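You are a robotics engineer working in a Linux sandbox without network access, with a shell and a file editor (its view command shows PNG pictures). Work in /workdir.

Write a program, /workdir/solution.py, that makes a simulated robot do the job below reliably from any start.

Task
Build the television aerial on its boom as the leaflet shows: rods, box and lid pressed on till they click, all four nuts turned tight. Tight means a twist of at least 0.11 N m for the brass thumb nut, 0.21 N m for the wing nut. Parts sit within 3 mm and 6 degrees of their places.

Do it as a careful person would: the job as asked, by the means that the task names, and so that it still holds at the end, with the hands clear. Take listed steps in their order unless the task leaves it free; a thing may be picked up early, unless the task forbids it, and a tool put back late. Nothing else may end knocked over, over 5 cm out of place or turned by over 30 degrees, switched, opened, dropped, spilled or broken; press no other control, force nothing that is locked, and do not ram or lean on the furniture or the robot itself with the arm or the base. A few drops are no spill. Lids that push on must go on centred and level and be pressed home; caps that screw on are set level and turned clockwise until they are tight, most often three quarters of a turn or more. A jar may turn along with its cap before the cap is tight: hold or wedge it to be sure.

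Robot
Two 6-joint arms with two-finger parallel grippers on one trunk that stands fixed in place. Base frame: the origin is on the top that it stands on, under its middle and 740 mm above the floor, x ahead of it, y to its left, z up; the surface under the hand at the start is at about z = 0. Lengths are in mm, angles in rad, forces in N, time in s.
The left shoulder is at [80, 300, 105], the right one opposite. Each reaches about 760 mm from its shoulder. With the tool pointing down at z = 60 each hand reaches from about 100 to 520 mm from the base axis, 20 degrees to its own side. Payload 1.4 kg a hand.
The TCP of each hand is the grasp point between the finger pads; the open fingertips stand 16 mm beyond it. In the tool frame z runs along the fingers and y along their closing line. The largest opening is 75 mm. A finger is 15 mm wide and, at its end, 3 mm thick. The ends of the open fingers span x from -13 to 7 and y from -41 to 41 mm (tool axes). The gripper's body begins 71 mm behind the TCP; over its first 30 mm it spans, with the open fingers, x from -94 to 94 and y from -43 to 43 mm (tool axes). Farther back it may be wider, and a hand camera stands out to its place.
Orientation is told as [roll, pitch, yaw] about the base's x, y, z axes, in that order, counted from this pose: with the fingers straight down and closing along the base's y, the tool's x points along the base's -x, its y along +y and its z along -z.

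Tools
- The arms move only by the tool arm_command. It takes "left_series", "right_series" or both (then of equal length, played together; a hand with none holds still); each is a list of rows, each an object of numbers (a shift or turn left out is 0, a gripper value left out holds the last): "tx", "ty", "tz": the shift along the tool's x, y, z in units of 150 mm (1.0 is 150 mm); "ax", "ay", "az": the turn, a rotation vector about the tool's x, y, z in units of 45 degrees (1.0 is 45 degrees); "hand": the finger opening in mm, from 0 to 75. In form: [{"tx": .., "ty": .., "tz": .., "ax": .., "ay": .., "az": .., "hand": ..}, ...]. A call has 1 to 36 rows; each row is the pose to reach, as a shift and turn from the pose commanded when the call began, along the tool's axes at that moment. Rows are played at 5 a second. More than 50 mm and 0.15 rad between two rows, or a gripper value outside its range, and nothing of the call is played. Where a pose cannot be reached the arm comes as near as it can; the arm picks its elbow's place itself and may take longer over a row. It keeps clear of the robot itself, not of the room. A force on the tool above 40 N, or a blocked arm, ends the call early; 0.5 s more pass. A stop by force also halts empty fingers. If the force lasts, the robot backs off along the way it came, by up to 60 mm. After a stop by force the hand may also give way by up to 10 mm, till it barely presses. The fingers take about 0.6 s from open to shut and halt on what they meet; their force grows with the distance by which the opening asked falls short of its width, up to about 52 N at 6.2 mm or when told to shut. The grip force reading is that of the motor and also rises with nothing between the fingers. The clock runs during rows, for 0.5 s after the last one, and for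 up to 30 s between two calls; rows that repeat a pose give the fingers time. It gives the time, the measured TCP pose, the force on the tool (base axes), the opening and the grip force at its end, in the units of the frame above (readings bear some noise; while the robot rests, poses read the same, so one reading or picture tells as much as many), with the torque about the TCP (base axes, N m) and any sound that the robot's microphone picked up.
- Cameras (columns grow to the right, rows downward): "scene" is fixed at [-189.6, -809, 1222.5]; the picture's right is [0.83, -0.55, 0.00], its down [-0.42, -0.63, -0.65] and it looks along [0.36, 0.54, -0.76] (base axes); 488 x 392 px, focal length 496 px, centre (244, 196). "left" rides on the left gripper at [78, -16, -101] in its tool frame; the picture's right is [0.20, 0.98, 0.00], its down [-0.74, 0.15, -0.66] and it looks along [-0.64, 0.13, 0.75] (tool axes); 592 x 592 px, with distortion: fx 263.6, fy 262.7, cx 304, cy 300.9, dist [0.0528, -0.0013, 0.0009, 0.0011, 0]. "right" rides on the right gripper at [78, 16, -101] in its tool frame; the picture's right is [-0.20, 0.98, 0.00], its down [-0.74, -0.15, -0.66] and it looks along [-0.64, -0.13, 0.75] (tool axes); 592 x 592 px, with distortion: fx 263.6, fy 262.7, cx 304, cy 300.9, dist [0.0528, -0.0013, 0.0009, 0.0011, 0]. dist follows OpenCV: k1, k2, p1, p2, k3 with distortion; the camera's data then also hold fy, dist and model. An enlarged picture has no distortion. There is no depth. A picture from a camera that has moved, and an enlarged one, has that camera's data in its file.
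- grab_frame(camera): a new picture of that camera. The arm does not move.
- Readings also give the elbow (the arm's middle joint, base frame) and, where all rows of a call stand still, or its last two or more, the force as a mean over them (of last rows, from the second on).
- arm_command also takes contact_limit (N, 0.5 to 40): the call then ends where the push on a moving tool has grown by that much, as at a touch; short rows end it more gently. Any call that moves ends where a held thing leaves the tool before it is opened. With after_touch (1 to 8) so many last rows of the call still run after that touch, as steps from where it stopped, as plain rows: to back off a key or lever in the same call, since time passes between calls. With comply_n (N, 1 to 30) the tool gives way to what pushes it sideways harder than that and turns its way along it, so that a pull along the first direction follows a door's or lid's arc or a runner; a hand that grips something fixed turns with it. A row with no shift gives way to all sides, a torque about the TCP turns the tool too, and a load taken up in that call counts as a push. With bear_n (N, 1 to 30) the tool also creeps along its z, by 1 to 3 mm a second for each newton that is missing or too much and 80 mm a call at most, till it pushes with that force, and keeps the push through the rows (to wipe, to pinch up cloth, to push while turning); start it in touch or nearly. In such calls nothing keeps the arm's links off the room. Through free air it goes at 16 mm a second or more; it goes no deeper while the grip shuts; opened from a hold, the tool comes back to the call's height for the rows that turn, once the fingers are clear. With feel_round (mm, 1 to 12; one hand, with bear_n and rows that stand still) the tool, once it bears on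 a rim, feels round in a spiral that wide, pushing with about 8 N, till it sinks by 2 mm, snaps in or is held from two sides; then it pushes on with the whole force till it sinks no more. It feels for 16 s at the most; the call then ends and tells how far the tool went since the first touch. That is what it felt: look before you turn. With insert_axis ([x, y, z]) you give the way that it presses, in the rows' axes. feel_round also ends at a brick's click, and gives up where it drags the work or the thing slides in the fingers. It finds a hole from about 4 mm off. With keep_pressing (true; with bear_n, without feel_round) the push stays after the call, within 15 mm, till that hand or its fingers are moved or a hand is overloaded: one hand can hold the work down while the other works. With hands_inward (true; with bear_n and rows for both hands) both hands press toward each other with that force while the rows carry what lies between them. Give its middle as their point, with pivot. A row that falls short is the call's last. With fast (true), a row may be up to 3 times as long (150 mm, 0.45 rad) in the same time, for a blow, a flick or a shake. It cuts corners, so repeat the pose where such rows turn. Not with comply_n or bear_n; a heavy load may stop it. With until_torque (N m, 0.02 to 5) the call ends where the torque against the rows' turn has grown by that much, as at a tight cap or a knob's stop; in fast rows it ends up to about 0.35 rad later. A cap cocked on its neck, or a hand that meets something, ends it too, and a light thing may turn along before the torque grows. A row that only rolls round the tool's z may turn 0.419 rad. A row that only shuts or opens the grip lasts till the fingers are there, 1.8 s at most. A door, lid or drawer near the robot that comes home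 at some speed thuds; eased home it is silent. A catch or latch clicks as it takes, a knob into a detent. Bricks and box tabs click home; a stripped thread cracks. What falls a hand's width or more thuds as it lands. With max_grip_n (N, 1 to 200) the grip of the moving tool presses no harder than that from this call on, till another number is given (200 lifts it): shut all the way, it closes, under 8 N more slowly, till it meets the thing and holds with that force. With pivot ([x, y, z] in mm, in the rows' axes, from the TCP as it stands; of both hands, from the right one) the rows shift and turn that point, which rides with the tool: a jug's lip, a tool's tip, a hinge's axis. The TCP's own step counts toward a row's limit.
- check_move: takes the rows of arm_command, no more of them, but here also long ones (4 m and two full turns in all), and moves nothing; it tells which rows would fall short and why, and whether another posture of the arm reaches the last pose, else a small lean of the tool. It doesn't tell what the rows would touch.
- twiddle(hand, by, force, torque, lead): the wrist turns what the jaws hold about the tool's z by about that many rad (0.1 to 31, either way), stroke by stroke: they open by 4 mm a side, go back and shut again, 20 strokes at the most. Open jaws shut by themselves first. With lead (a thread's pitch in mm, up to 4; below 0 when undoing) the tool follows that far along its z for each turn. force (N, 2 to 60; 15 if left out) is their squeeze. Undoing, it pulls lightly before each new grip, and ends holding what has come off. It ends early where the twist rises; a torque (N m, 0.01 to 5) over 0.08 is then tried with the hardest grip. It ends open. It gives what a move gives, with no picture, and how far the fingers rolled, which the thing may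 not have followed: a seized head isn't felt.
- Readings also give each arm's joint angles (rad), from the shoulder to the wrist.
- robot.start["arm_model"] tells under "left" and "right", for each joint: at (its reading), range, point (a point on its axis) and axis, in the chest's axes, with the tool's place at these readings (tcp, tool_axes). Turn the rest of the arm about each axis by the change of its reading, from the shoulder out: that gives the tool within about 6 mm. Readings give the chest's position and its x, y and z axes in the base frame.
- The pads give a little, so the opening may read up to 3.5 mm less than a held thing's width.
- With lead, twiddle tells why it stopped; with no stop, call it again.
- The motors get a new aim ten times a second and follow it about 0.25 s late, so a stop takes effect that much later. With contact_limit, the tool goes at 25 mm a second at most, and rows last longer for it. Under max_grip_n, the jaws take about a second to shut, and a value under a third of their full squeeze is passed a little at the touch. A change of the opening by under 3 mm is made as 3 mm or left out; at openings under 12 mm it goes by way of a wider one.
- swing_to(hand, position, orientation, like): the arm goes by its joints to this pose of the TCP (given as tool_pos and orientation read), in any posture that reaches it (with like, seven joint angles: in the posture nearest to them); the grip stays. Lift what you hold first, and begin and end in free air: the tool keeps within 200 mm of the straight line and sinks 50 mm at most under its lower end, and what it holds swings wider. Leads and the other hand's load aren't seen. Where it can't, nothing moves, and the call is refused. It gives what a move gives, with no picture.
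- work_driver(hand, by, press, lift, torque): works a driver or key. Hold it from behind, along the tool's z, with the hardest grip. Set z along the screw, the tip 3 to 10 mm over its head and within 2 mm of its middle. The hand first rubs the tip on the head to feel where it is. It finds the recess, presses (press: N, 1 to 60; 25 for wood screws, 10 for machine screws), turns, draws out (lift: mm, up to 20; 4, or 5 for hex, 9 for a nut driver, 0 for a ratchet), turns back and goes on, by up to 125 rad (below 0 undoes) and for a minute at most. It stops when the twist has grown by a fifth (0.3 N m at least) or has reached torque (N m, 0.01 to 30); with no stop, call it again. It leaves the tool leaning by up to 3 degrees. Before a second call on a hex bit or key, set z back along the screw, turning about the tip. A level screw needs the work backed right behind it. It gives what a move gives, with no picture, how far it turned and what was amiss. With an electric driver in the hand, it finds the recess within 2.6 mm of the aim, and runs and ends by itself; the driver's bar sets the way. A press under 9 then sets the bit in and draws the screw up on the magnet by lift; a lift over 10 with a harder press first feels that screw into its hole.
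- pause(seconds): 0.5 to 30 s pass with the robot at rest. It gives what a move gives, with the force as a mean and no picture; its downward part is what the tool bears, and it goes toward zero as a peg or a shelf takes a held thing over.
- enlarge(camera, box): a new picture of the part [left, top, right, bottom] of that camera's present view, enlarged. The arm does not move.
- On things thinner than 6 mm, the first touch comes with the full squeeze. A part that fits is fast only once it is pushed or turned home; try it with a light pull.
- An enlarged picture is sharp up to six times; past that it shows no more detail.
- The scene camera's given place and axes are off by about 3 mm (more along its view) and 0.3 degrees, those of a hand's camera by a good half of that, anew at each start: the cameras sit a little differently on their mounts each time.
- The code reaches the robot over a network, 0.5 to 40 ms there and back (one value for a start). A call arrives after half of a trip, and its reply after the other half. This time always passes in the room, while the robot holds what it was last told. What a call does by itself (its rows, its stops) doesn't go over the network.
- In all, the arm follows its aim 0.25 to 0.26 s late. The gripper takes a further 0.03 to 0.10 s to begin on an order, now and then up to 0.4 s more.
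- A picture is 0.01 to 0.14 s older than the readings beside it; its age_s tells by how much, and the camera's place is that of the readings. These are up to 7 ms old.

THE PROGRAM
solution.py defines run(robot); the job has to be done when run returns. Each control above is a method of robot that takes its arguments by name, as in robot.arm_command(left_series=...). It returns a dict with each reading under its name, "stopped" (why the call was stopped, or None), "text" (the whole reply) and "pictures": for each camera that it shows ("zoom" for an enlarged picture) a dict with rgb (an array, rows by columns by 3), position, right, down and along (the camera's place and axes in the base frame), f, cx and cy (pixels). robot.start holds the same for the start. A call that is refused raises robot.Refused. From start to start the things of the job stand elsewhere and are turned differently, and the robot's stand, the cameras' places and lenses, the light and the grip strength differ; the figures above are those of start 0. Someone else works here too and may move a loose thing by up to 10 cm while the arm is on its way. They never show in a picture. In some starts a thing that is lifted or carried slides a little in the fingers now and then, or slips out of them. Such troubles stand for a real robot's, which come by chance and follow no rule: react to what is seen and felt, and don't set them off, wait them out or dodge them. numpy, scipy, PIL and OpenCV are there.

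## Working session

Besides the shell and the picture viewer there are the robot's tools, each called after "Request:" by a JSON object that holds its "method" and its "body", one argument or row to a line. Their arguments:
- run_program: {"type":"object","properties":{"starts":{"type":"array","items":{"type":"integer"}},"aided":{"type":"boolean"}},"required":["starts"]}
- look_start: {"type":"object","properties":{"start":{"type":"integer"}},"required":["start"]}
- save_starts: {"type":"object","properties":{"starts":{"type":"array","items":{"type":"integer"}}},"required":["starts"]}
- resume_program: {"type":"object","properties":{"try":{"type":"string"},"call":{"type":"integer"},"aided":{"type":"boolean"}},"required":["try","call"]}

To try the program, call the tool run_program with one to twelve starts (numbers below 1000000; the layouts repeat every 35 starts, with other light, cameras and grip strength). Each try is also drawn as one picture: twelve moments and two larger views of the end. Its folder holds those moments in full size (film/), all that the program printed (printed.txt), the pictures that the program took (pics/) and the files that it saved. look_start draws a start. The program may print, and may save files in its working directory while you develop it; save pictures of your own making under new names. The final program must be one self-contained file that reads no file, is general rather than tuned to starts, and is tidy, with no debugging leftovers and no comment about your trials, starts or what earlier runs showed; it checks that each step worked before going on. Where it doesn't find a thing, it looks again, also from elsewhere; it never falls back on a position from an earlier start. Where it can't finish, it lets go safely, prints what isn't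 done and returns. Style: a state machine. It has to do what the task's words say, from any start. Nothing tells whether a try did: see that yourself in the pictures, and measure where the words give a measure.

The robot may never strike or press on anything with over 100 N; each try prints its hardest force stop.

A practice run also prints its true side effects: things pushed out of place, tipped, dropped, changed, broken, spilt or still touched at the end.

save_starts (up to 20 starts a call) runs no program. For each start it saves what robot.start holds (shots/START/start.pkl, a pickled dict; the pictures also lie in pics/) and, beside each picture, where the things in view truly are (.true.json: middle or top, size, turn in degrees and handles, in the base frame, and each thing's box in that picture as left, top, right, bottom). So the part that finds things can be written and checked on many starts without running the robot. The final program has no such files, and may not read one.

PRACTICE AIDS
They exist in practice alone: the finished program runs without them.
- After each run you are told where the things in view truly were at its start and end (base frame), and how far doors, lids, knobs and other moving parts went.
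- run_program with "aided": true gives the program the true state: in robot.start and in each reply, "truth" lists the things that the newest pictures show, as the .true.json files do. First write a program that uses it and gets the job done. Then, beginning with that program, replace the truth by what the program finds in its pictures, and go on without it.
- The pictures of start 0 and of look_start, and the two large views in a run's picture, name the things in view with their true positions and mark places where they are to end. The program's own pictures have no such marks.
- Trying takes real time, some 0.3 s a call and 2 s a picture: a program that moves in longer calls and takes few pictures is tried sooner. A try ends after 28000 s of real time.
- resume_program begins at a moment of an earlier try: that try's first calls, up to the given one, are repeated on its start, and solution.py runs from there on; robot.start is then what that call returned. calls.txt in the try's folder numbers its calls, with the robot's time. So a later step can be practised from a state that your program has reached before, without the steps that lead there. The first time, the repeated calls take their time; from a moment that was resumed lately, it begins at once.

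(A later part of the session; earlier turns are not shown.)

```bash
cd /workdir; sed -n 330,760p solution.py
```

```text
        items += [tube((0, s * 26, 0), (0, s * 26, 4), 10, "steel"), hole((0, s * 26, 4), Z, 3.4),
                  prism([(s * 8, 16), (s * 6.5, 12), (s * 17, 0.3), (s * 19, 4)], 0, (-9, 9), "steel")]
    return Shape(*items)


def wing_nut_shape():
    wings = [prism([(s * 4.5, 2.5), (s * 15, 13), (s * 15, 22), (s * 9, 22), (s * 4.7, 11)], 1, (-1.5, 1.5), "steel")
             for s in (1, -1)]
    return Shape(tube((0, 0, 0), (0, 0, 9), 6, "steel"), hole((0, 0, 0), -Z, 4), hole((0, 0, 9), Z, 3), *wings)


def thumb_nut_shape():
    return Shape(tube((0, 0, 0), (0, 0, 17), 7.1, "brass"), hole((0, 0, 17), Z, 2.05), hole((0, 0, 0), -Z, 3))


def base_shape():
    items = [box((-38.4, 38.4), (-21.3, 21.3), (0, 3), "yellow", 0.7),
             box((-34.8, 34.8), (-17.8, 17.8), (0.5, 9), "yellow", 2)]
    for x in TERMINALS:
        items += [tube((x, 0, 8), (x, 0, 26), 1.8, "brass", ends=False),
                  tube((x, 0, 26), (x, 0, 27), 1.8, "brass", end_radius=1.1)]
    return Shape(*items, *clip(15, "yellow"))


def dipole_shape():
    items = [box((-11.8, 11.8), (-6.9, 6.9), (0, 28), "black", 1.8)]
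    for s in (1, -1):
        bend = [(s * (82.5 + 17.7 * math.sin(a)), 17.7 * (math.cos(a) - 1), 11.5) for a in np.linspace(0, math.pi, 8)]
        path = [(s * 11, 0, 11.5), *bend, (s * 28, -35.4, 11.5)]
        items += [weighted(0.3, tube(a, b, GLEAM, "metal", ends=False)) for a, b in zip(path, path[1:])]
        items += [tube((s * 22, -35.4, 8.6), (s * 22, -35.4, 13.4), 6.8, "metal"), hole((s * 22, -35.4, 13.4), Z, 2.1)]
    return Shape(*items)


def board_shape():
    return Shape(box((-29, 29), (-11, 11), (0, 1.6), "green"), box((-6, 6), (-7.2, 7.2), (0.6, 13), "black", 2.8),
                 *[hole((x, 0, 1.6), Z, 2.5) for x in TERMINALS])


def lid_shape():
    mouth = np.array([(x, y, 0) for x, y in ((-36, -19), (36, -19), (36, 19), (-36, 19))])
    notches = [Rim(np.array([(s * 38.5, y, z) for y, z in ((-4.9, 0), (-4.9, 11.6), (4.9, 11.6), (4.9, 0))]), s * X)
               for s in (1, -1)]
    return Shape(box((-38.5, 38.5), (-21.4, 21.4), (0, 33.6), "yellow"),
                 box((-38.5, 38.5), (-21.4, 21.4), (33, 35), "yellow", 0.8),
                 Rim(mouth, -Z), *notches)


BOOM = Shape(*boom_items())
STEP = Shape(box((-15, 65), (315, 377), (0, 6), "wood"), box((-15, 65), (315, 338), (5, 14), "wood"))
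LEAFLET = Shape(prism([(0, 0), (3, 0), (145, 265), (142, 265)], 1, (-212, 212), "white"))


# ---------------------------------------------------------------------------
# Pictures, and fitting a shape's edges to them
# ---------------------------------------------------------------------------

class View:
    """One picture, with its lens and the pose of its camera in the base frame."""
    height_doubt = 1.3                       # mm, of the camera's place

    def __init__(self, picture):
        self.rgb = np.asarray(picture["rgb"], np.uint8)
        self.size = np.array(self.rgb.shape[1::-1])
        self.f = np.array([picture["f"], picture.get("fy", picture["f"])])
        self.centre = np.array([picture["cx"], picture["cy"]]) - 0.5
        self.dist = np.array(picture.get("dist", np.zeros(5)), float)
        axes = np.array([picture["right"], picture["down"], picture["along"]]).T
        self.pose = pose(picture["position"], Rotation.from_matrix(axes).as_matrix())
        smooth = np.log(cv2.GaussianBlur(self.rgb.astype(np.float32), (0, 0), 0.9) + 14)
        self.colour = cv2.transform(smooth, np.float32([[.3, .5, .2], [1, -1, 0], [.5, .5, -1]]))

    def pixels(self, C):
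        """Pixels of points given in the camera's frame."""
        k1, k2, p1, p2, _ = self.dist
        depth = np.maximum(C[..., 2], 1.0)
        x, y = C[..., 0] / depth, C[..., 1] / depth
        r2 = np.minimum(x * x + y * y, 6.0)
        k = 1 + r2 * (k1 + k2 * r2)
        return np.stack([x * k + 2 * p1 * x * y + p2 * (r2 + 2 * x * x),
                         y * k + 2 * p2 * x * y + p1 * (r2 + 2 * y * y)], -1) * self.f + self.centre

    def project(self, P):
        return self.pixels(carry(inv(self.pose), P))

    def rays(self, uv):
        """Directions in the base frame of the given pixels."""
        uv = np.asarray(uv, float)
        C = np.concatenate([(uv - self.centre) / self.f, np.ones(uv.shape[:-1] + (1,))], -1)
        for _ in range(8):
            C[..., :2] += 0.85 * (uv - self.pixels(C)) / self.f
        return C @ self.pose[:3, :3].T

    def inside(self, uv, border=0):
        return np.all((uv >= border) & (uv <= self.size - 1 - border), axis=-1)

    @functools.lru_cache(8)
    def padded_field(self, shrink):
        return np.pad(self.edge_field(shrink), ((32, 33), (32, 33), (0, 0)))

    @functools.lru_cache(2)
    def edge_field(self, shrink):
        """Cosine and sine of twice the gradient's angle, faded out where there is no clear edge."""
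        small = cv2.resize(self.colour, None, fx=shrink, fy=shrink, interpolation=cv2.INTER_AREA)
        gx, gy = cv2.Sobel(small, cv2.CV_32F, 1, 0) / 8, cv2.Sobel(small, cv2.CV_32F, 0, 1) / 8
        xx, xy, yy = (gx * gx).sum(2), (gx * gy).sum(2), (gy * gy).sum(2)
        return cv2.GaussianBlur(np.dstack([xx - yy, 2 * xy]) / (xx + yy + 0.03 ** 2)[..., None], (0, 0), 0.8)

    def sharpness(self):
        return np.linalg.norm(np.hypot(cv2.Sobel(self.colour, -1, 1, 0), cv2.Sobel(self.colour, -1, 0, 1)), axis=2) / 8

    def ground(self, uv, z):
        """Where the lines of sight of these pixels come down to a height."""
        rays = self.rays(uv)
        return self.pose[:3, 3] + rays * ((z - self.pose[2, 3]) / np.minimum(rays[..., 2:], -0.05))

    def over_table(self, function):
        """For each pixel, a smooth function of the place that it shows just above the table."""
        grid = (np.stack(np.meshgrid(np.arange(32), np.arange(32)), -1) + 0.5) * self.size / 32
        return cv2.resize(function(self.ground(grid, 9)).astype(np.float32), self.size.tolist())

    def cover(self, solids):
        """Which pixels show any of these convex solids."""
        mask = np.zeros(self.size[::-1], np.uint8)
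        for points in solids:
            C = carry(inv(self.pose), points)
            if len(C) <= 8:
                C = np.linspace(C[:, None], C[None], 12).reshape(-1, 3)
            C = C[C[:, 2] > np.maximum(0.4 * np.hypot(C[:, 0], C[:, 1]), 15)]
            if len(C):
                cv2.fillConvexPoly(mask, cv2.convexHull(np.rint(self.pixels(C) * 4).astype(np.int32)), 1, shift=2)
        return mask

    def read(self, uv, image=None):
        uv = np.ascontiguousarray(uv, np.float32)
        flat = cv2.remap(self.colour if image is None else image, uv.reshape(len(uv), -1, 2), None,
                         cv2.INTER_LINEAR, borderMode=cv2.BORDER_REPLICATE)
        return flat.reshape(uv.shape[:-1] + (-1,))


@dataclass
class Outline:
    """Points on the visible edges of a shape, with their directions, in the shape's frame."""
    points: np.ndarray
    ways: np.ndarray
    tones: np.ndarray
    inward: np.ndarray


def outline(shape, T, view, blockers=(), count=300):
    """Sample the edges that the view shows of the shape at pose T, save those behind blockers."""
    eye = carry(inv(T), view.pose[:3, 3])
    a, b, n1, n2 = (shape.edges[:, i:i + 3] for i in (0, 3, 6, 9))
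    front1, front2 = (np.einsum("ij,ij->i", n, eye - a) / np.linalg.norm(eye - a, axis=1) for n in (n1, n2))
    rim = (front1 > 0) != (front2 > 0)
    shown = np.flatnonzero(rim | ((np.minimum(front1, front2) > 0.05) & (shape.edges[:, 12] > 0)))
    to_camera = inv(view.pose) @ T
    a, b = a[shown], b[shown]
    span = np.linalg.norm(np.cross(b - a, (a + b) / 2 - eye), axis=1) / np.linalg.norm((a + b) / 2 - eye, axis=1)
    span *= shape.edges[shown, 13]
    ends = np.cumsum(span + 1e-9)
    at = (np.arange(8 * count) + 0.5) * ends[-1] / (8 * count)
    k = np.searchsorted(ends, at)
    P = b[k] + (a[k] - b[k]) * ((ends[k] - at) / (span[k] + 1e-9))[:, None]
    C = carry(to_camera, P)
    keep = np.flatnonzero((C[:, 2] > 25) & view.inside(view.pixels(C), 5))
    if len(keep):
        weight = np.cumsum(1 / C[keep, 2])
        keep = keep[np.unique(np.searchsorted(weight, (np.arange(count) + 0.5) * weight[-1] / count))]
        keep = keep[~shape.hides(P[keep], eye)]
    for other, place in blockers:
        M = inv(place) @ T
        keep = keep[~other.hides(carry(M, P[keep]), carry(M, eye), 0.5)]
    k = k[keep]
    ways = (b - a)[k] / np.linalg.norm((b - a)[k], axis=1, keepdims=True)
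    return Outline(P[keep], ways, shape.tones[shown[k]], -(n1 + n2)[shown[k]] * rim[shown[k], None])


def trace(line, T, view):
    """Pixels and unit normals of an outline at pose T, and the pixels to a millimetre."""
    M = inv(view.pose) @ T
    C = carry(M, line.points)
    uv = view.pixels(C)
    way = view.pixels(C + 0.2 * line.ways @ M[:3, :3].T) - uv
    way /= np.linalg.norm(way, axis=1, keepdims=True) + 1e-12
    return uv, np.c_[-way[:, 1], way[:, 0]], view.f[0] / C[:, 2]


def contrast(view, uv, normal, reach):
    """Offsets along each normal, and the strength of the edge at each of them."""
    offsets = np.arange(-reach - 1, reach + 2.0)
    spots = uv[:, None] + offsets[None, :, None] * normal[:, None]
    side = 1.5 * np.c_[normal[:, 1], -normal[:, 0]][:, None]
    profile = (view.read(spots - side) + view.read(spots) + view.read(spots + side)) / 3
    return offsets[1:-1], np.linalg.norm(profile[:, 2:] - profile[:, :-2], axis=2) / 2


def edge_offsets(view, uv, normal, spread):
    """Offset (px) of the likeliest edge near each point, and how clear that edge is (0 to 1)."""
    offsets, strength = contrast(view, uv, normal, int(min(3 * spread.max() + 2, 60)))
    mid = strength[:, 1:-1]
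    clear = mid ** 2 / (mid ** 2 + 0.03 ** 2) * ((mid >= strength[:, :-2]) & (mid > strength[:, 2:]))
    best = np.argmax(clear * mid ** 0.4 * np.exp(-0.5 * (offsets[1:-1] / spread[:, None]) ** 2), axis=1)
    i = np.arange(len(uv))
    low, top, high = strength[i, best], strength[i, best + 1], strength[i, best + 2]
    fine = np.clip(0.5 * (high - low) / np.maximum(2 * top - low - high, 1e-6), -0.5, 0.5)
    return offsets[best + 1] + fine, clear[i, best]


def slopes(line, T, view, normal):
    """How far each outline point moves along its normal (px) for a nudge of the pose."""
    arm = line.points @ T[:3, :3].T
    C = carry(inv(view.pose), arm + T[:3, 3])
    uv = view.pixels(C)
    g = np.stack([np.einsum("ij,ij->i", view.pixels(C + 0.1 * e) - uv, normal) for e in view.pose[:3, :3]], 1) / 0.1
    return np.c_[g, np.cross(arm, g)]


@dataclass
class Fit:
    pose: np.ndarray
    score: float            # share of the outline that lies on clear edges
    seen: int               # number of outline points
    info: np.ndarray        # information matrix of a nudge, from the pictures alone


def trust(shift_mm, turn_deg, axes=np.eye(3)):
    """Information matrix of a nudge with these standard deviations along the given axes."""
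    sigma = np.r_[np.broadcast_to(shift_mm, 3), np.broadcast_to(turn_deg, 3) * DEG]
    both = np.kron(np.eye(2), axes)
    return both @ np.diag(sigma ** -2.0) @ both.T


def fit(shape, start, views, prior, blockers=(), spreads=(1.5, 1.0, 0.6, 0.35, 0.2, 0.2), expected=None, count=300):
    """Move the shape from its start pose until its edges lie on those of the views.

    The spreads (mm) tell how far an edge is sought in each round; the prior ties the result to the
    expected pose.  Blur makes a shape look a little fatter or thinner, so that is fitted too."""
    T, expected = start, start if expected is None else expected
    result = Fit(T, 0.0, 0, np.zeros((6, 6)))
    for i, spread in enumerate(spreads):
        if i % 2 == 0:
            lines = [(view, outline(shape, T, view, blockers, count)) for view in views]
        rows = []
        for view, line in lines:
            if len(line.points) > 3:
                uv, normal, scale = trace(line, T, view)
                width = np.hypot(spread * scale, 0.7)
                offset, clear = edge_offsets(view, uv, normal, width)
                sigma = np.hypot(0.06 * scale, 0.25) * math.sqrt(count / 25)
                J = slopes(line, T, view, normal)
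                swell = np.sign(np.einsum("ij,ij->i", J[:, :3] @ T[:3, :3], line.inward)) * np.hypot(0.08 * scale, 0.3)
                rows.append(np.c_[J, swell, offset, clear, width, sigma])
        if not rows:
            break
        rows = np.vstack(rows)
        J, (offset, clear, width, sigma) = rows[:, :7], rows[:, 7:].T
        d, pull = np.zeros(7), np.r_[prior @ gap(T, expected), 0]
        for tight in (2.0, 1.3, 1.0, 0.8):
            good = clear / (1 + ((offset - J @ d) / (tight * width)) ** 2) ** 2
            info = (J.T * (good / sigma ** 2)) @ J + np.diag(np.eye(7)[6])
            d = np.linalg.solve(info + np.pad(prior, (0, 1)), J.T @ (good * offset / sigma ** 2) + pull)
        T, info = nudge(T, d[:6]), info[:6, :6] - np.outer(info[:6, 6], info[:6, 6]) / info[6, 6]
        result = Fit(T, float(np.mean(clear * (np.abs(offset - J @ d) < 1.2 * width))), len(rows), info)
    return result


def match(line, poses, view, spread):
    """For each pose, the share of the outline that lies on edges, give or take spread (mm)."""
    M = inv(view.pose) @ np.array(poses)
    C = np.einsum("kij,nj->kni", M[:, :3, :3], line.points) + M[:, None, :3, 3]
    uv = view.pixels(C)
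    way = view.pixels(C + 0.2 * np.einsum("kij,nj->kni", M[:, :3, :3], line.ways)) - uv
    way /= np.linalg.norm(way, axis=2, keepdims=True) + 1e-12
    shrink = min(1.0, 1.5 * np.median(C[..., 2]) / (spread * view.f[0]))
    across = view.read((uv + 0.5) * shrink - 0.5, view.edge_field(shrink))
    return np.mean((way[..., 1] ** 2 - way[..., 0] ** 2) * across[..., 0]
                   - 2 * way[..., 0] * way[..., 1] * across[..., 1], 1)


def sweep(line, T, view, reach, grain):
    """Shift an outline across the view, by up to reach mm in steps of about grain mm, to where it matches best.

    Returns the score, and the pose with its pixel before and after the shift."""
    uv, normal, scales = trace(line, T, view)
    scale, inside = np.median(scales), view.inside(uv)
    shrink = min(1.0, 1.25 ** -round(math.log(grain * scale, 1.25)))
    n = min(int(reach * scale * shrink) + 1, 30)
    windows = np.lib.stride_tricks.sliding_window_view(view.padded_field(shrink), (2 * n + 1, 2 * n + 1), (0, 1))
    u, v = np.rint((uv[inside] + 0.5) * shrink - 0.5).astype(int).T + 32 - n
    turns = np.c_[normal[:, 0] ** 2 - normal[:, 1] ** 2, 2 * normal[:, 0] * normal[:, 1]][inside].astype(np.float32)
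    dy, dx = np.mgrid[-n:n + 1, -n:n + 1]
    score = np.tensordot(turns, windows[v, u], 2) / len(uv) * (1 - 0.1 * (dx ** 2 + dy ** 2) / n ** 2)
    best, middle = np.argmax(score), uv.mean(0)
    return score.flat[best], (T, middle, middle + np.array([dx.flat[best], dy.flat[best]]) / shrink)


def swung(view, T, was, now):
    """The pose, swung about the camera so that what showed at one pixel shows at another."""
    eye, (was, now) = view.pose[:3, 3], view.rays([was, now])
    return pose(eye, rot(cross(unit(was), unit(now)))) @ pose(-eye) @ T


def slide(shape, starts, view, reach, blockers=(), count=160, keep=3):
    """The poses at which the shape matches best, when shifted across the view by up to reach mm from each start."""
    lines = [(outline(shape, T, view, blockers, count), T) for T in starts]
    found = [sweep(line, T, view, reach, reach / 24) for line, T in lines if len(line.points) >= 10]
    return [swung(view, *shifted) for _, shifted in sorted(found, key=lambda item: -item[0])[:keep]]


def seek(shape, expected, view, covariance, blockers=(), count=400):
    """Fit a shape whose pose is known within this covariance, from the likeliest of many starts."""
    line = outline(shape, expected, view, blockers, 200)
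    if len(line.points) < 10:
        return Fit(expected, 0.0, 0, np.zeros((6, 6)))
    middle = carry(expected, line.points.mean(0))
    to_middle, ray = lever(middle - expected[:3, 3]), unit(middle - view.pose[:3, 3])
    there = to_middle @ covariance @ to_middle.T
    across = np.eye(3) - np.outer(ray, ray)
    reach = 1.7 * math.sqrt(np.linalg.eigvalsh(across @ there[:3, :3] @ across)[-1])
    spin, step = 1.5 * math.sqrt(ray @ there[3:, 3:] @ ray), 1.5 / line.points.std(0).max()
    turned = [pose(middle) @ turn(ray, k * step) @ pose(-middle) @ expected
              for k in range(-int(spin / step), int(spin / step) + 1)]
    starts = [expected] + slide(shape, turned, view, max(reach, 1.5), blockers)
    first = min(max(reach / 3, 1.0), 4.0)
    fits = [fit(shape, T, [view], np.linalg.inv(covariance), blockers, np.geomspace(first, 0.25, 8), expected, count)
            for T in starts]
    return max(fits, key=lambda found: found.score)


# ---------------------------------------------------------------------------
# An arm: its kinematics, the errors of its readings, and moving it in spite of friction
# ---------------------------------------------------------------------------

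LINKS = np.array([(0, 0, 0), (20, 0, 105), (0, 0, 264), (-60, 0, 245), (0, 0, 74), (0, 0, 0)], float)
WRIST_TO_TCP = np.array([44.0, 0.0, 166.4])
HAND_CORNERS = np.array([(100, 0, -104), (90, -35, -104), (-5, 50, -62), (-5, -50, -62),
                         (-95, 35, -75), (-95, -35, -75)])
STIFFNESS = np.array([80, 80, 80, 10, 10, 10.0])                    # N m / rad
PLAY = np.array([2.6, 0.5, 0.3, 1.0, 1.6, 0.7]) * 1e-3              # rad, between a motor and its link
JUMP = 5e-3                                                         # rad, of a joint that breaks loose
# Errors of the readings: six joint zeros (rad), the base's place (mm), and four joints' sag (rad / N m).
ERROR_MEAN = np.r_[np.zeros(9), np.array([0.04, 0.0, 0.40, 0.35]) * DEG]
ERROR_SPREAD = np.r_[np.array([0.5, 0.4, 0.4, 3, 2.5, 3]) * DEG, 2, 2, 1.5, np.array([0.025, 0.04, 0.15, 0.3]) * DEG]


class Trouble(Exception):
    """A step has not gone as planned."""


class NoWay(Trouble):
    """A move could not be planned, so nothing has moved."""


def turns_about(axis, angles):
    """Rotation matrices about the x, y or z axis (0, 1 or 2)."""
    i, j = (axis + 1) % 3, (axis + 2) % 3
    R = np.zeros(np.shape(angles) + (3, 3))
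    R[..., axis, axis] = 1
    R[..., i, i] = R[..., j, j] = np.cos(angles)
    R[..., j, i] = np.sin(angles)
    R[..., i, j] = -np.sin(angles)
    return R


class Kinematics:
    """All methods take one posture or pose, or a stack of them."""

    def __init__(self, model, chest):
        joints = [0, 1, 3, 4, 5, 6]
        self.base = np.r_[np.add(model["point"][0], chest)[:2], 0.0]
        self.mirror = math.copysign(1, self.base[1])
        self.limits = np.array(model["range"])[joints].T
        self.signs = np.array([-self.mirror, 1, 1, 1, -self.mirror, -self.mirror])
        self.home = np.array(model["at"])[joints]
        self.errors = ERROR_MEAN.copy()

    @property
    def foot_shift(self):
        """The readings are true at the home posture: the arm's foot is off by what the joint zeros do there."""
        read, true = self.chain(self.home + np.outer((0, 1), self.errors[:6]))[0][:, :3, 3]
        return self.errors[6:9] + read - true

    def chain(self, q):
        """The tool's pose as the robot reckons it, and each joint's place and axis."""
        angles = (q - np.array([0, 0, 0, 0, math.pi / 2, 0])) * self.signs
        R, p, places, axes = np.eye(3), self.base + np.zeros(q.shape[:-1] + (3,)), [], []
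        for i, axis in enumerate((2, 1, 1, 1, 0, 2)):
            p = p + R @ LINKS[i]
            R = R @ turns_about(axis, angles[..., i])
            places.append(p)
            axes.append(R[..., axis] * self.signs[i])
        T = np.zeros(q.shape[:-1] + (4, 4))
        T[..., :3, :3], T[..., :3, 3], T[..., 3, 3] = R, p + R @ WRIST_TO_TCP, 1
        return T, np.stack(places, -2), np.stack(axes, -2)

    def roll(self, q):
        """How far the hand is turned clockwise about its z."""
        return q[..., 5] * self.signs[5]

    def jacobian(self, q):
        T, places, axes = self.chain(q)
        return np.concatenate([np.cross(axes, T[..., None, :3, 3] - places), axes], -1).swapaxes(-1, -2)

    def own_clearance(self, q, opening):
        """How far the hand and its camera are from both arms' feet, and from their own shoulder and upper arm."""
        T, places, _ = self.chain(q)
        tips = [(0, side * (opening / 2 + 2), 14) for side in (1, -1)]
        P = carry_all(T, np.r_[HAND_CORNERS, tips] * (1, self.mirror, 1))
        foot = np.min([np.linalg.norm(np.maximum(np.abs(P - self.base * (1, side, 1)) - (35, 100, 52), 0), axis=-1)
                       for side in (1, -1)], axis=0) - 24
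        P, upper = P - places[..., 1:2, :], (places[..., 2:3, :] - places[..., 1:2, :]) / LINKS[2, 2]
        across = P - upper * np.maximum(np.sum(P * upper, -1, keepdims=True), 0)
        return np.min([foot, np.linalg.norm(P, axis=-1) - 65, np.linalg.norm(across, axis=-1) - 37], axis=(0, -1))

    def strain(self, q, force):
        """How far beyond the posture the joints have to aim for the tool to push with this force (N)."""
        return np.sum(self.jacobian(q)[..., :3, :] * np.asarray(force)[..., None], -2) / 1000 / STIFFNESS

    def weight_torques(self, q):
        """Torques (N m) of the arm's own weight on its four middle joints."""
        T, places, axes = self.chain(q)
        ends = np.concatenate([places[..., 2:, :], T[..., None, :3, 3]], -2)
        middles, masses = (places[..., 1:, :] + ends) / 2, np.array([1.2, 1.0, 0.4, 0.4, 0.7])
        moments = [np.einsum("k,...kj->...j", masses[i:], middles[..., i:, :] - places[..., i + 1, None, :])
                   for i in range(4)]
        return np.sum(np.cross(np.stack(moments, -2), -9.81e-3 * Z) * axes[..., 1:5, :], -1)

    def bend(self, q):
        """True joint angles less the read ones."""
```

```bash
cd /workdir; sed -n 760,812p solution.py; echo ......; cat src/e_room.py src/f_calib.py
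```

```text
        """True joint angles less the read ones."""
        bend = self.errors[:6] + np.zeros_like(q)
        bend[..., 1:5] += self.errors[9:] * self.weight_torques(q)
        return bend

    def pose_at(self, q):
        """The tool's true pose at these readings."""
        T = self.chain(q + self.bend(q))[0]
        T[..., :3, 3] += self.foot_shift
        return T

    def error_slopes(self, q):
        """The tool's nudge for a unit of each error."""
        J = self.jacobian(q + self.bend(q))
        at_home = np.eye(6, 3) @ self.jacobian(self.home + self.errors[:6])[:3]
        return np.c_[J - at_home, np.eye(6, 3), J[:, 1:5] * self.weight_torques(q)]

    def solve(self, T):
        """The readings at which the tool truly has this pose, and their margin to the joints' ends (rad)."""
        R = T[..., :3, :3]
        x, y, z = np.moveaxis(T[..., :3, 3] - R @ WRIST_TO_TCP - self.base - self.foot_shift, -1, 0)
        azimuth = np.arctan2(y, x)
        R = turns_about(2, -azimuth) @ R
        pitch = np.arctan2(R[..., 0, 2], R[..., 2, 2]) % (2 * math.pi)
        out = np.hypot(x, y) - LINKS[4, 2] * np.sin(pitch) - LINKS[1, 0]
        up = z - LINKS[4, 2] * np.cos(pitch) - LINKS[1, 2]
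        upper, fore = norm(LINKS[2]), norm(LINKS[3])
        stretch = (out ** 2 + up ** 2 - upper ** 2 - fore ** 2) / (2 * upper * fore)
        fold = np.arccos(np.clip(stretch, -1, 1))
        shoulder = np.arctan2(out, up) - np.arctan2(fore * np.sin(fold), upper + fore * np.cos(fold))
        elbow = fold - math.atan2(LINKS[3, 0], LINKS[3, 2])
        q = np.stack([azimuth, shoulder, elbow, pitch - shoulder - elbow, -np.arcsin(np.clip(R[..., 1, 2], -1, 1)),
                      np.arctan2(R[..., 1, 0], R[..., 1, 1])], -1) * self.signs
        q[..., 4] += math.pi / 2
        q -= self.bend(q - self.bend(q))
        margin = np.minimum(q - self.limits[0], self.limits[1] - q).min(-1)
        return q, np.minimum(margin, np.minimum(1.5 * (0.985 - stretch), shoulder + 0.75))


def line_between(A, B, step_mm=30.0, step_rad=0.1):
    """Poses along the straight way from A to B, without A."""
    d = gap(A, B)
    n = max(1, math.ceil(max(norm(d[:3]) / step_mm, norm(d[3:]) / step_rad)))
    return np.array([nudge(A, d * k / n) for k in range(1, n + 1)])


class Arm(Kinematics):
    """The motors stop short of their aim by their friction, so each row leads its goal by that much."""

    def __init__(self, robot, side):
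        super().__init__(robot.start["arm_model"][side], robot.start["chest position"])
        self.robot, self.side = robot, side
        self.mount = CAMERA[side]
......
# ---------------------------------------------------------------------------
# Obstacles, as maps of heights, and ways between them
# ---------------------------------------------------------------------------

WORK_AREA = ((-265, 435), (-535, 580))       # the table's free part, in the boom's frame
NEIGHBOUR = ((-80, 215), (-1500, -538))      # where other people's kit lies next to it
WALL = 452                                   # how far behind the boom it stands
PARKED = np.array([-1.55, -0.1, 1.35, 1.2, math.pi / 2, 0.0])
LOOKOUT = np.array([0.0, -0.4, 1.6, 1.48, math.pi / 2, 0.0])


class Heights:
    """The height of the obstacles over each square millimetre, with each widened by a margin."""
    CORNER, SIZE = np.array([-300, -1200]), (1300, 2400)

    def __init__(self, solids, margin):
        self.cells = np.zeros(self.SIZE, np.int16)
        for points in sorted(solids, key=lambda p: p[:, 2].max()):
            rim = cv2.convexHull(np.rint((points[:, :2] - self.CORNER)[:, ::-1] * 8).astype(np.int32))
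            top = math.ceil(points[:, 2].max() - 0.3)
            cv2.fillConvexPoly(self.cells, rim, top, shift=3)
            cv2.polylines(self.cells, [rim], True, top, round(2 * margin), shift=3)

    def above(self, P):
        """How far each point lies above the obstacles."""
        i, j = ((P[..., k] + (0.5 - self.CORNER[k])).astype(int) for k in (0, 1))
        return P[..., 2] - self.cells.take(i * self.SIZE[1] + j, mode="clip")

    def clearance(self, points, poses):
        """The least height of the points above the obstacles, at each of the poses."""
        return self.above(carry_all(poses, points)).min(-1)


class Hollows(Heights):
    """The same, but with room under what hangs free above the table."""
    CEILING = 1000

    def __init__(self, solids, margin):
        super().__init__([points for points in solids if not 25 < points[:, 2].min() < 60], margin)
        roofs = [points for points in solids if 25 < points[:, 2].min() < 60]
        self.tops, self.bottoms = Heights(roofs, margin), Heights([self.mirrored(points) for points in roofs], margin)

    def mirrored(self, P):
        return P * (1, 1, -1) + self.CEILING * Z

    def above(self, P):
        return np.minimum(super().above(P), np.maximum(self.tops.above(P), self.bottoms.above(self.mirrored(P)) - 3))


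def solids_of(shape, T):
    return [carry(T, piece.points) for piece in shape.pieces]


def slab(xs, ys, top):
    return np.array([(x, y, top) for x in xs for y in ys], float)


def furniture(boom, leaflet):
    """What stands round the work: the cradle, the leaflet, the wall, and other people's kits."""
    room = [slab((WALL, 700), (-1500, 1500), 900), slab(*NEIGHBOUR, 70),
            *[slab(xs, (y, 2 * y), top) for xs, top in (((-300, 190), 170), ((190, WALL), 300)) for y in (-730, 745)]]
    stand = [slab((x, 190), (-217, 217), (x + 14) * 265 / 142) for x in range(-4, 140, 10)]
    return ([carry(boom, points) for points in room] + [carry(leaflet, points) for points in stand]
            + solids_of(BOOM, boom) + solids_of(STEP, boom))


class Obstacles:
    """What one arm has to keep clear of while the other is parked."""

    def __init__(self, arm, solids, maps=Heights):
        self.arm = arm
        x, y, _ = arm.base
        solids = solids + [circle((x, y, 150), Z, 48), circle((x, -y, 450), Z, 70),
                           slab((x - 70, x + 80), (-y, -y * 2.5), 550),
                           circle((0, 0, 300), Z, 58), slab((-300, 0), (-55, 55), 600),
                           *[slab((x - 40, x + 40), (foot - 102, foot + 102), 8) for foot in (y, -y)]]
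        self.tight, self.loose = maps(solids, 1.5), maps(solids, 9)

    def room(self, P):
        """How far the points lie above the obstacles, at the least; 0 if one of them is close beside an obstacle."""
        return np.minimum(self.tight.above(P).min(-1), np.maximum(self.loose.above(P).min(-1), 0))

    def bulk_clearance(self, q, T, opening):
        """Of the hand's body, the wrist and the forearm."""
        places = self.arm.chain(q)[1]
        round_it = np.array([(0, 0, -40), (35, 0, -20), (-35, 0, -20), (0, 40, -20), (0, -40, -20)])
        links = [places[..., 3:4, :] * (1 - t) + places[..., 2:3, :] * t + round_it for t in (0, 0.3, 0.6)]
        points = np.concatenate(links + [carry_all(T, hand_points(round(opening))[1])], -2)
        return np.minimum(self.room(points), self.arm.own_clearance(q, opening))

    def far_clearance(self, q, T, opening, load=None):
        """Of the whole hand, and of the points that it carries."""
        points = hand_points(round(opening))[0][::3]
        points = points if load is None else np.r_[points, load]
        return np.minimum(self.room(carry_all(T, points)), self.bulk_clearance(q, T, opening))

    def routes(self, start, goal):
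        """Corner postures of the ways to try: raising the hand more and more, then by a detour."""
        def raised(q, lean):
            back = np.clip(q[1] + 0.45, 0, lean)
            unfold = (lean - back) * (q[2] > 2)
            return q + (0, -back, -unfold, min(unfold, max(1.45 - q[3], 0)), 0, 0)

        leans = sorted(itertools.product((0, 0.12, 0.3, 0.55), repeat=2), key=sum)
        for a, b in leans:
            yield [start, raised(start, a), raised(goal, b), goal]
        dice = np.random.default_rng(0)
        for k in range(150):
            a, b = leans[k % len(leans)]
            first, last = raised(start, a), raised(goal, b)
            middle = np.r_[0.0, PARKED[1:]] if k % 3 else (first + last) / 2
            vias = [np.where(dice.random(6) < 0.5, q, middle + dice.normal(0, 0.002 * k, 6)) for q in (first, last)]
            yield [start, first, *np.clip(vias, self.arm.limits[0] + 0.05, self.arm.limits[1] - 0.05), last, goal]

    def best_route(self, ends, opening, load):
        """The corners of a way between two postures that is clear of everything, or None."""
        arm, best = self.arm, (10, None)
        needed = np.clip(self.far_clearance(ends, arm.pose_at(ends), opening, load) - 2, 0, 15)
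        for corners in self.routes(*ends):
            path = joint_path(arm, corners, 10)
            gone = 10.0 * np.arange(len(path))
            wanted = np.minimum(np.minimum(needed[0] + 0.2 * gone, needed[1] + 0.2 * gone[::-1]), 15)
            clear = self.far_clearance(path, arm.pose_at(path), opening, load)
            short = (wanted - clear + 20 * (clear < 0))[1:].max(initial=0)
            best = min(best, (short, corners), key=lambda item: item[0])
            if short <= 0:
                break
        return best[1]

    def way_to(self, goal, opening, load=None):
        """Postures that lead to the goal.  Out of a tight spot, they first go back to where the arm has just been."""
        arm = self.arm
        been = [q for q in arm.trail if 10 < apart(arm.pose_at(q), arm.pose)[0] < 90 and np.abs(q - arm.q).max() < 0.6
                and self.far_clearance(q, arm.pose_at(q), opening, load) > 5]
        for start in [arm.q] + been[:1]:
            corners = self.best_route(np.array([start, goal]), opening, load)
            if corners:
                return joint_path(arm, [arm.q] + corners, 36)
        raise NoWay("there is no clear way")


def joint_path(kinematics, corners, step_mm):
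    """Postures between the corners, so close that no point of the hand moves much more than a step."""
    path = []
    for a, b in zip(corners, corners[1:]):
        T = kinematics.chain(np.linspace(a, b, 5))[0]
        moves = np.array([apart(A, B) for A, B in zip(T, T[1:])]).max(0) * 4
        path += list(np.linspace(a, b, 1 + math.ceil(max(moves[0], 330 * moves[1]) / step_mm))[1:])
    return np.array(path or [corners[-1]])


def tool_axes(heading, lean=0.0, roll=0.0, side_lean=0.0):
    """The tool pointing down, rolled about itself, then leaned outward along the heading."""
    return rot(Z * heading) @ rot(-Y * lean) @ rot(X * side_lean) @ rot(Z * roll) @ DOWN


# ---------------------------------------------------------------------------
# Finding the boom, and learning from it how far the arms' readings are off
# ---------------------------------------------------------------------------

JOINT_NOISE = 0.09 * DEG


def scan_table(shape, view, xs, ys, step):
    """Where on the table, between these bounds, an upright and unturned shape matches the view best."""
    found = [(0.0, shift(xs[0], ys[0], 0))]
    for middle in range(int(ys[0]) + 25, int(ys[1]), 50):
        line = outline(shape, shift(np.mean(xs), middle, 0), view, count=400)
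        poses = [shift(x, y, 0) for x in np.arange(*xs, step) for y in np.arange(middle - 25, middle + 25, step)]
        if len(line.points) > 100:
            scores = match(line, poses, view, step)
            found.append((scores.max(), poses[np.argmax(scores)]))
    start = max(found, key=lambda item: item[0])[1]
    result = fit(shape, start, [view], trust((10, 10, 2), (0.2, 0.2, 1.5)), spreads=step * np.geomspace(1.2, 0.3, 6))
    return level(result.pose), result.score


def seek_boom(arm, view, places):
    """The best fit of the boom in a view, tried from each of these rough poses."""
    hand = [(gripper(round(arm.opening)), arm.pose)]
    fits = [seek(BOOM, T, view, 2 * Calibration([arm], T).doubt(arm), hand) for T in places]
    return max(fits, key=lambda found: found.score * (found.seen > 150))


def level(T):
    """The pose on the table that is nearest to T."""
    return pose((*T[:2, 3], 0), rot(Z * math.atan2(T[1, 0], T[0, 0])))


def mount_camera(arm):
    """Find where the camera sits on the hand, from the way that it sees the open fingers."""
    arm.grip(75)
    shape = fingers(round(arm.opening, 1))
    view = arm.look(carry(arm.pose, shape.points[shape.points[:, 2] > -20]), 1.25)
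    view.pose = CAMERA[arm.side]
    found = max((fit(shape, start, [view], trust(2, 0.17), spreads=(3, 2, 1.5, 1, 0.6, 0.3, 0.2), expected=np.eye(4))
                 for start in [np.eye(4)] + slide(shape, [np.eye(4)], view, 7)), key=lambda f: f.score)
    if found.score > 0.6:
        arm.mount = inv(found.pose) @ CAMERA[arm.side]
    return found.score > 0.6


class Calibration:
    """Least squares over both arms' errors and the boom's place on the table."""

    def __init__(self, arms, boom):
        self.arms, self.boom, self.sightings = arms, boom, []
        self.mean = np.r_[ERROR_MEAN, ERROR_MEAN, boom[:2, 3], math.atan2(boom[1, 0], boom[0, 0])]
        self.spread = np.r_[ERROR_SPREAD, ERROR_SPREAD, 18, 18, 0.5 * DEG]
        self.values, self.covariance = self.mean.copy(), np.diag(self.spread ** 2)

    def slopes(self, arm, q):
        """How the boom, as seen from this posture, departs from its pose with each unknown, and by noise."""
        to_boom = lever(self.boom[:3, 3] - arm.pose_at(q)[:3, 3])
        own = to_boom @ arm.error_slopes(q)
        A = np.zeros((6, len(self.values)))
        first = self.arms.index(arm) * len(ERROR_MEAN)
        A[:, first:first + len(ERROR_MEAN)], A[:, -3:] = own, -np.eye(6)[:, [0, 1, 5]]
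        return A, JOINT_NOISE ** 2 * own[:, :6] @ own[:, :6].T + to_boom @ np.linalg.inv(trust(0.3, 0.05)) @ to_boom.T

    def doubt(self, arm):
        """Covariance of the boom's pose as this arm's camera would see it now."""
        A, noise = self.slopes(arm, arm.q)
        return A @ self.covariance @ A.T + noise

    def sight(self, arm, view):
        """Find the boom in a view and add that to what is known.  Returns whether it was found."""
        doubt = self.doubt(arm)
        prior = np.linalg.inv(4 * doubt)
        found = seek(BOOM, self.boom, view, 4 * doubt, [(gripper(round(arm.opening)), arm.pose)])
        if found.score < 0.55 or found.seen < 150:
            return False
        info = found.info + 0.02 * prior
        seen = nudge(self.boom, np.linalg.solve(info, (found.info + prior) @ gap(self.boom, found.pose)))
        self.sightings.append((arm, arm.q, inv(arm.pose) @ seen, np.linalg.inv(info)))
        self.solve()
        return True

    def solve(self):
        for _ in range(3):
            H, g = np.diag(self.spread ** -2.0), (self.mean - self.values) / self.spread ** 2
            for arm, q, seen, covariance in self.sightings:
                A, noise = self.slopes(arm, q)
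                miss, W = gap(arm.pose_at(q) @ seen, self.boom), np.linalg.inv(covariance + noise)
                left = miss if len(self.sightings) > 8 else 0 * miss
                W = W / (1 + left @ W @ left / 30)
                H, g = H + A.T @ W @ A, g + A.T @ W @ miss
            self.covariance = np.linalg.inv(H)
            self.values = self.values + self.covariance @ g
            self.boom = pose((*self.values[-3:-1], 0), rot(Z * self.values[-1]))
            for arm, errors in zip(self.arms, np.split(self.values[:-3], 2)):
                arm.errors = errors
                arm.note(arm.reply)
```

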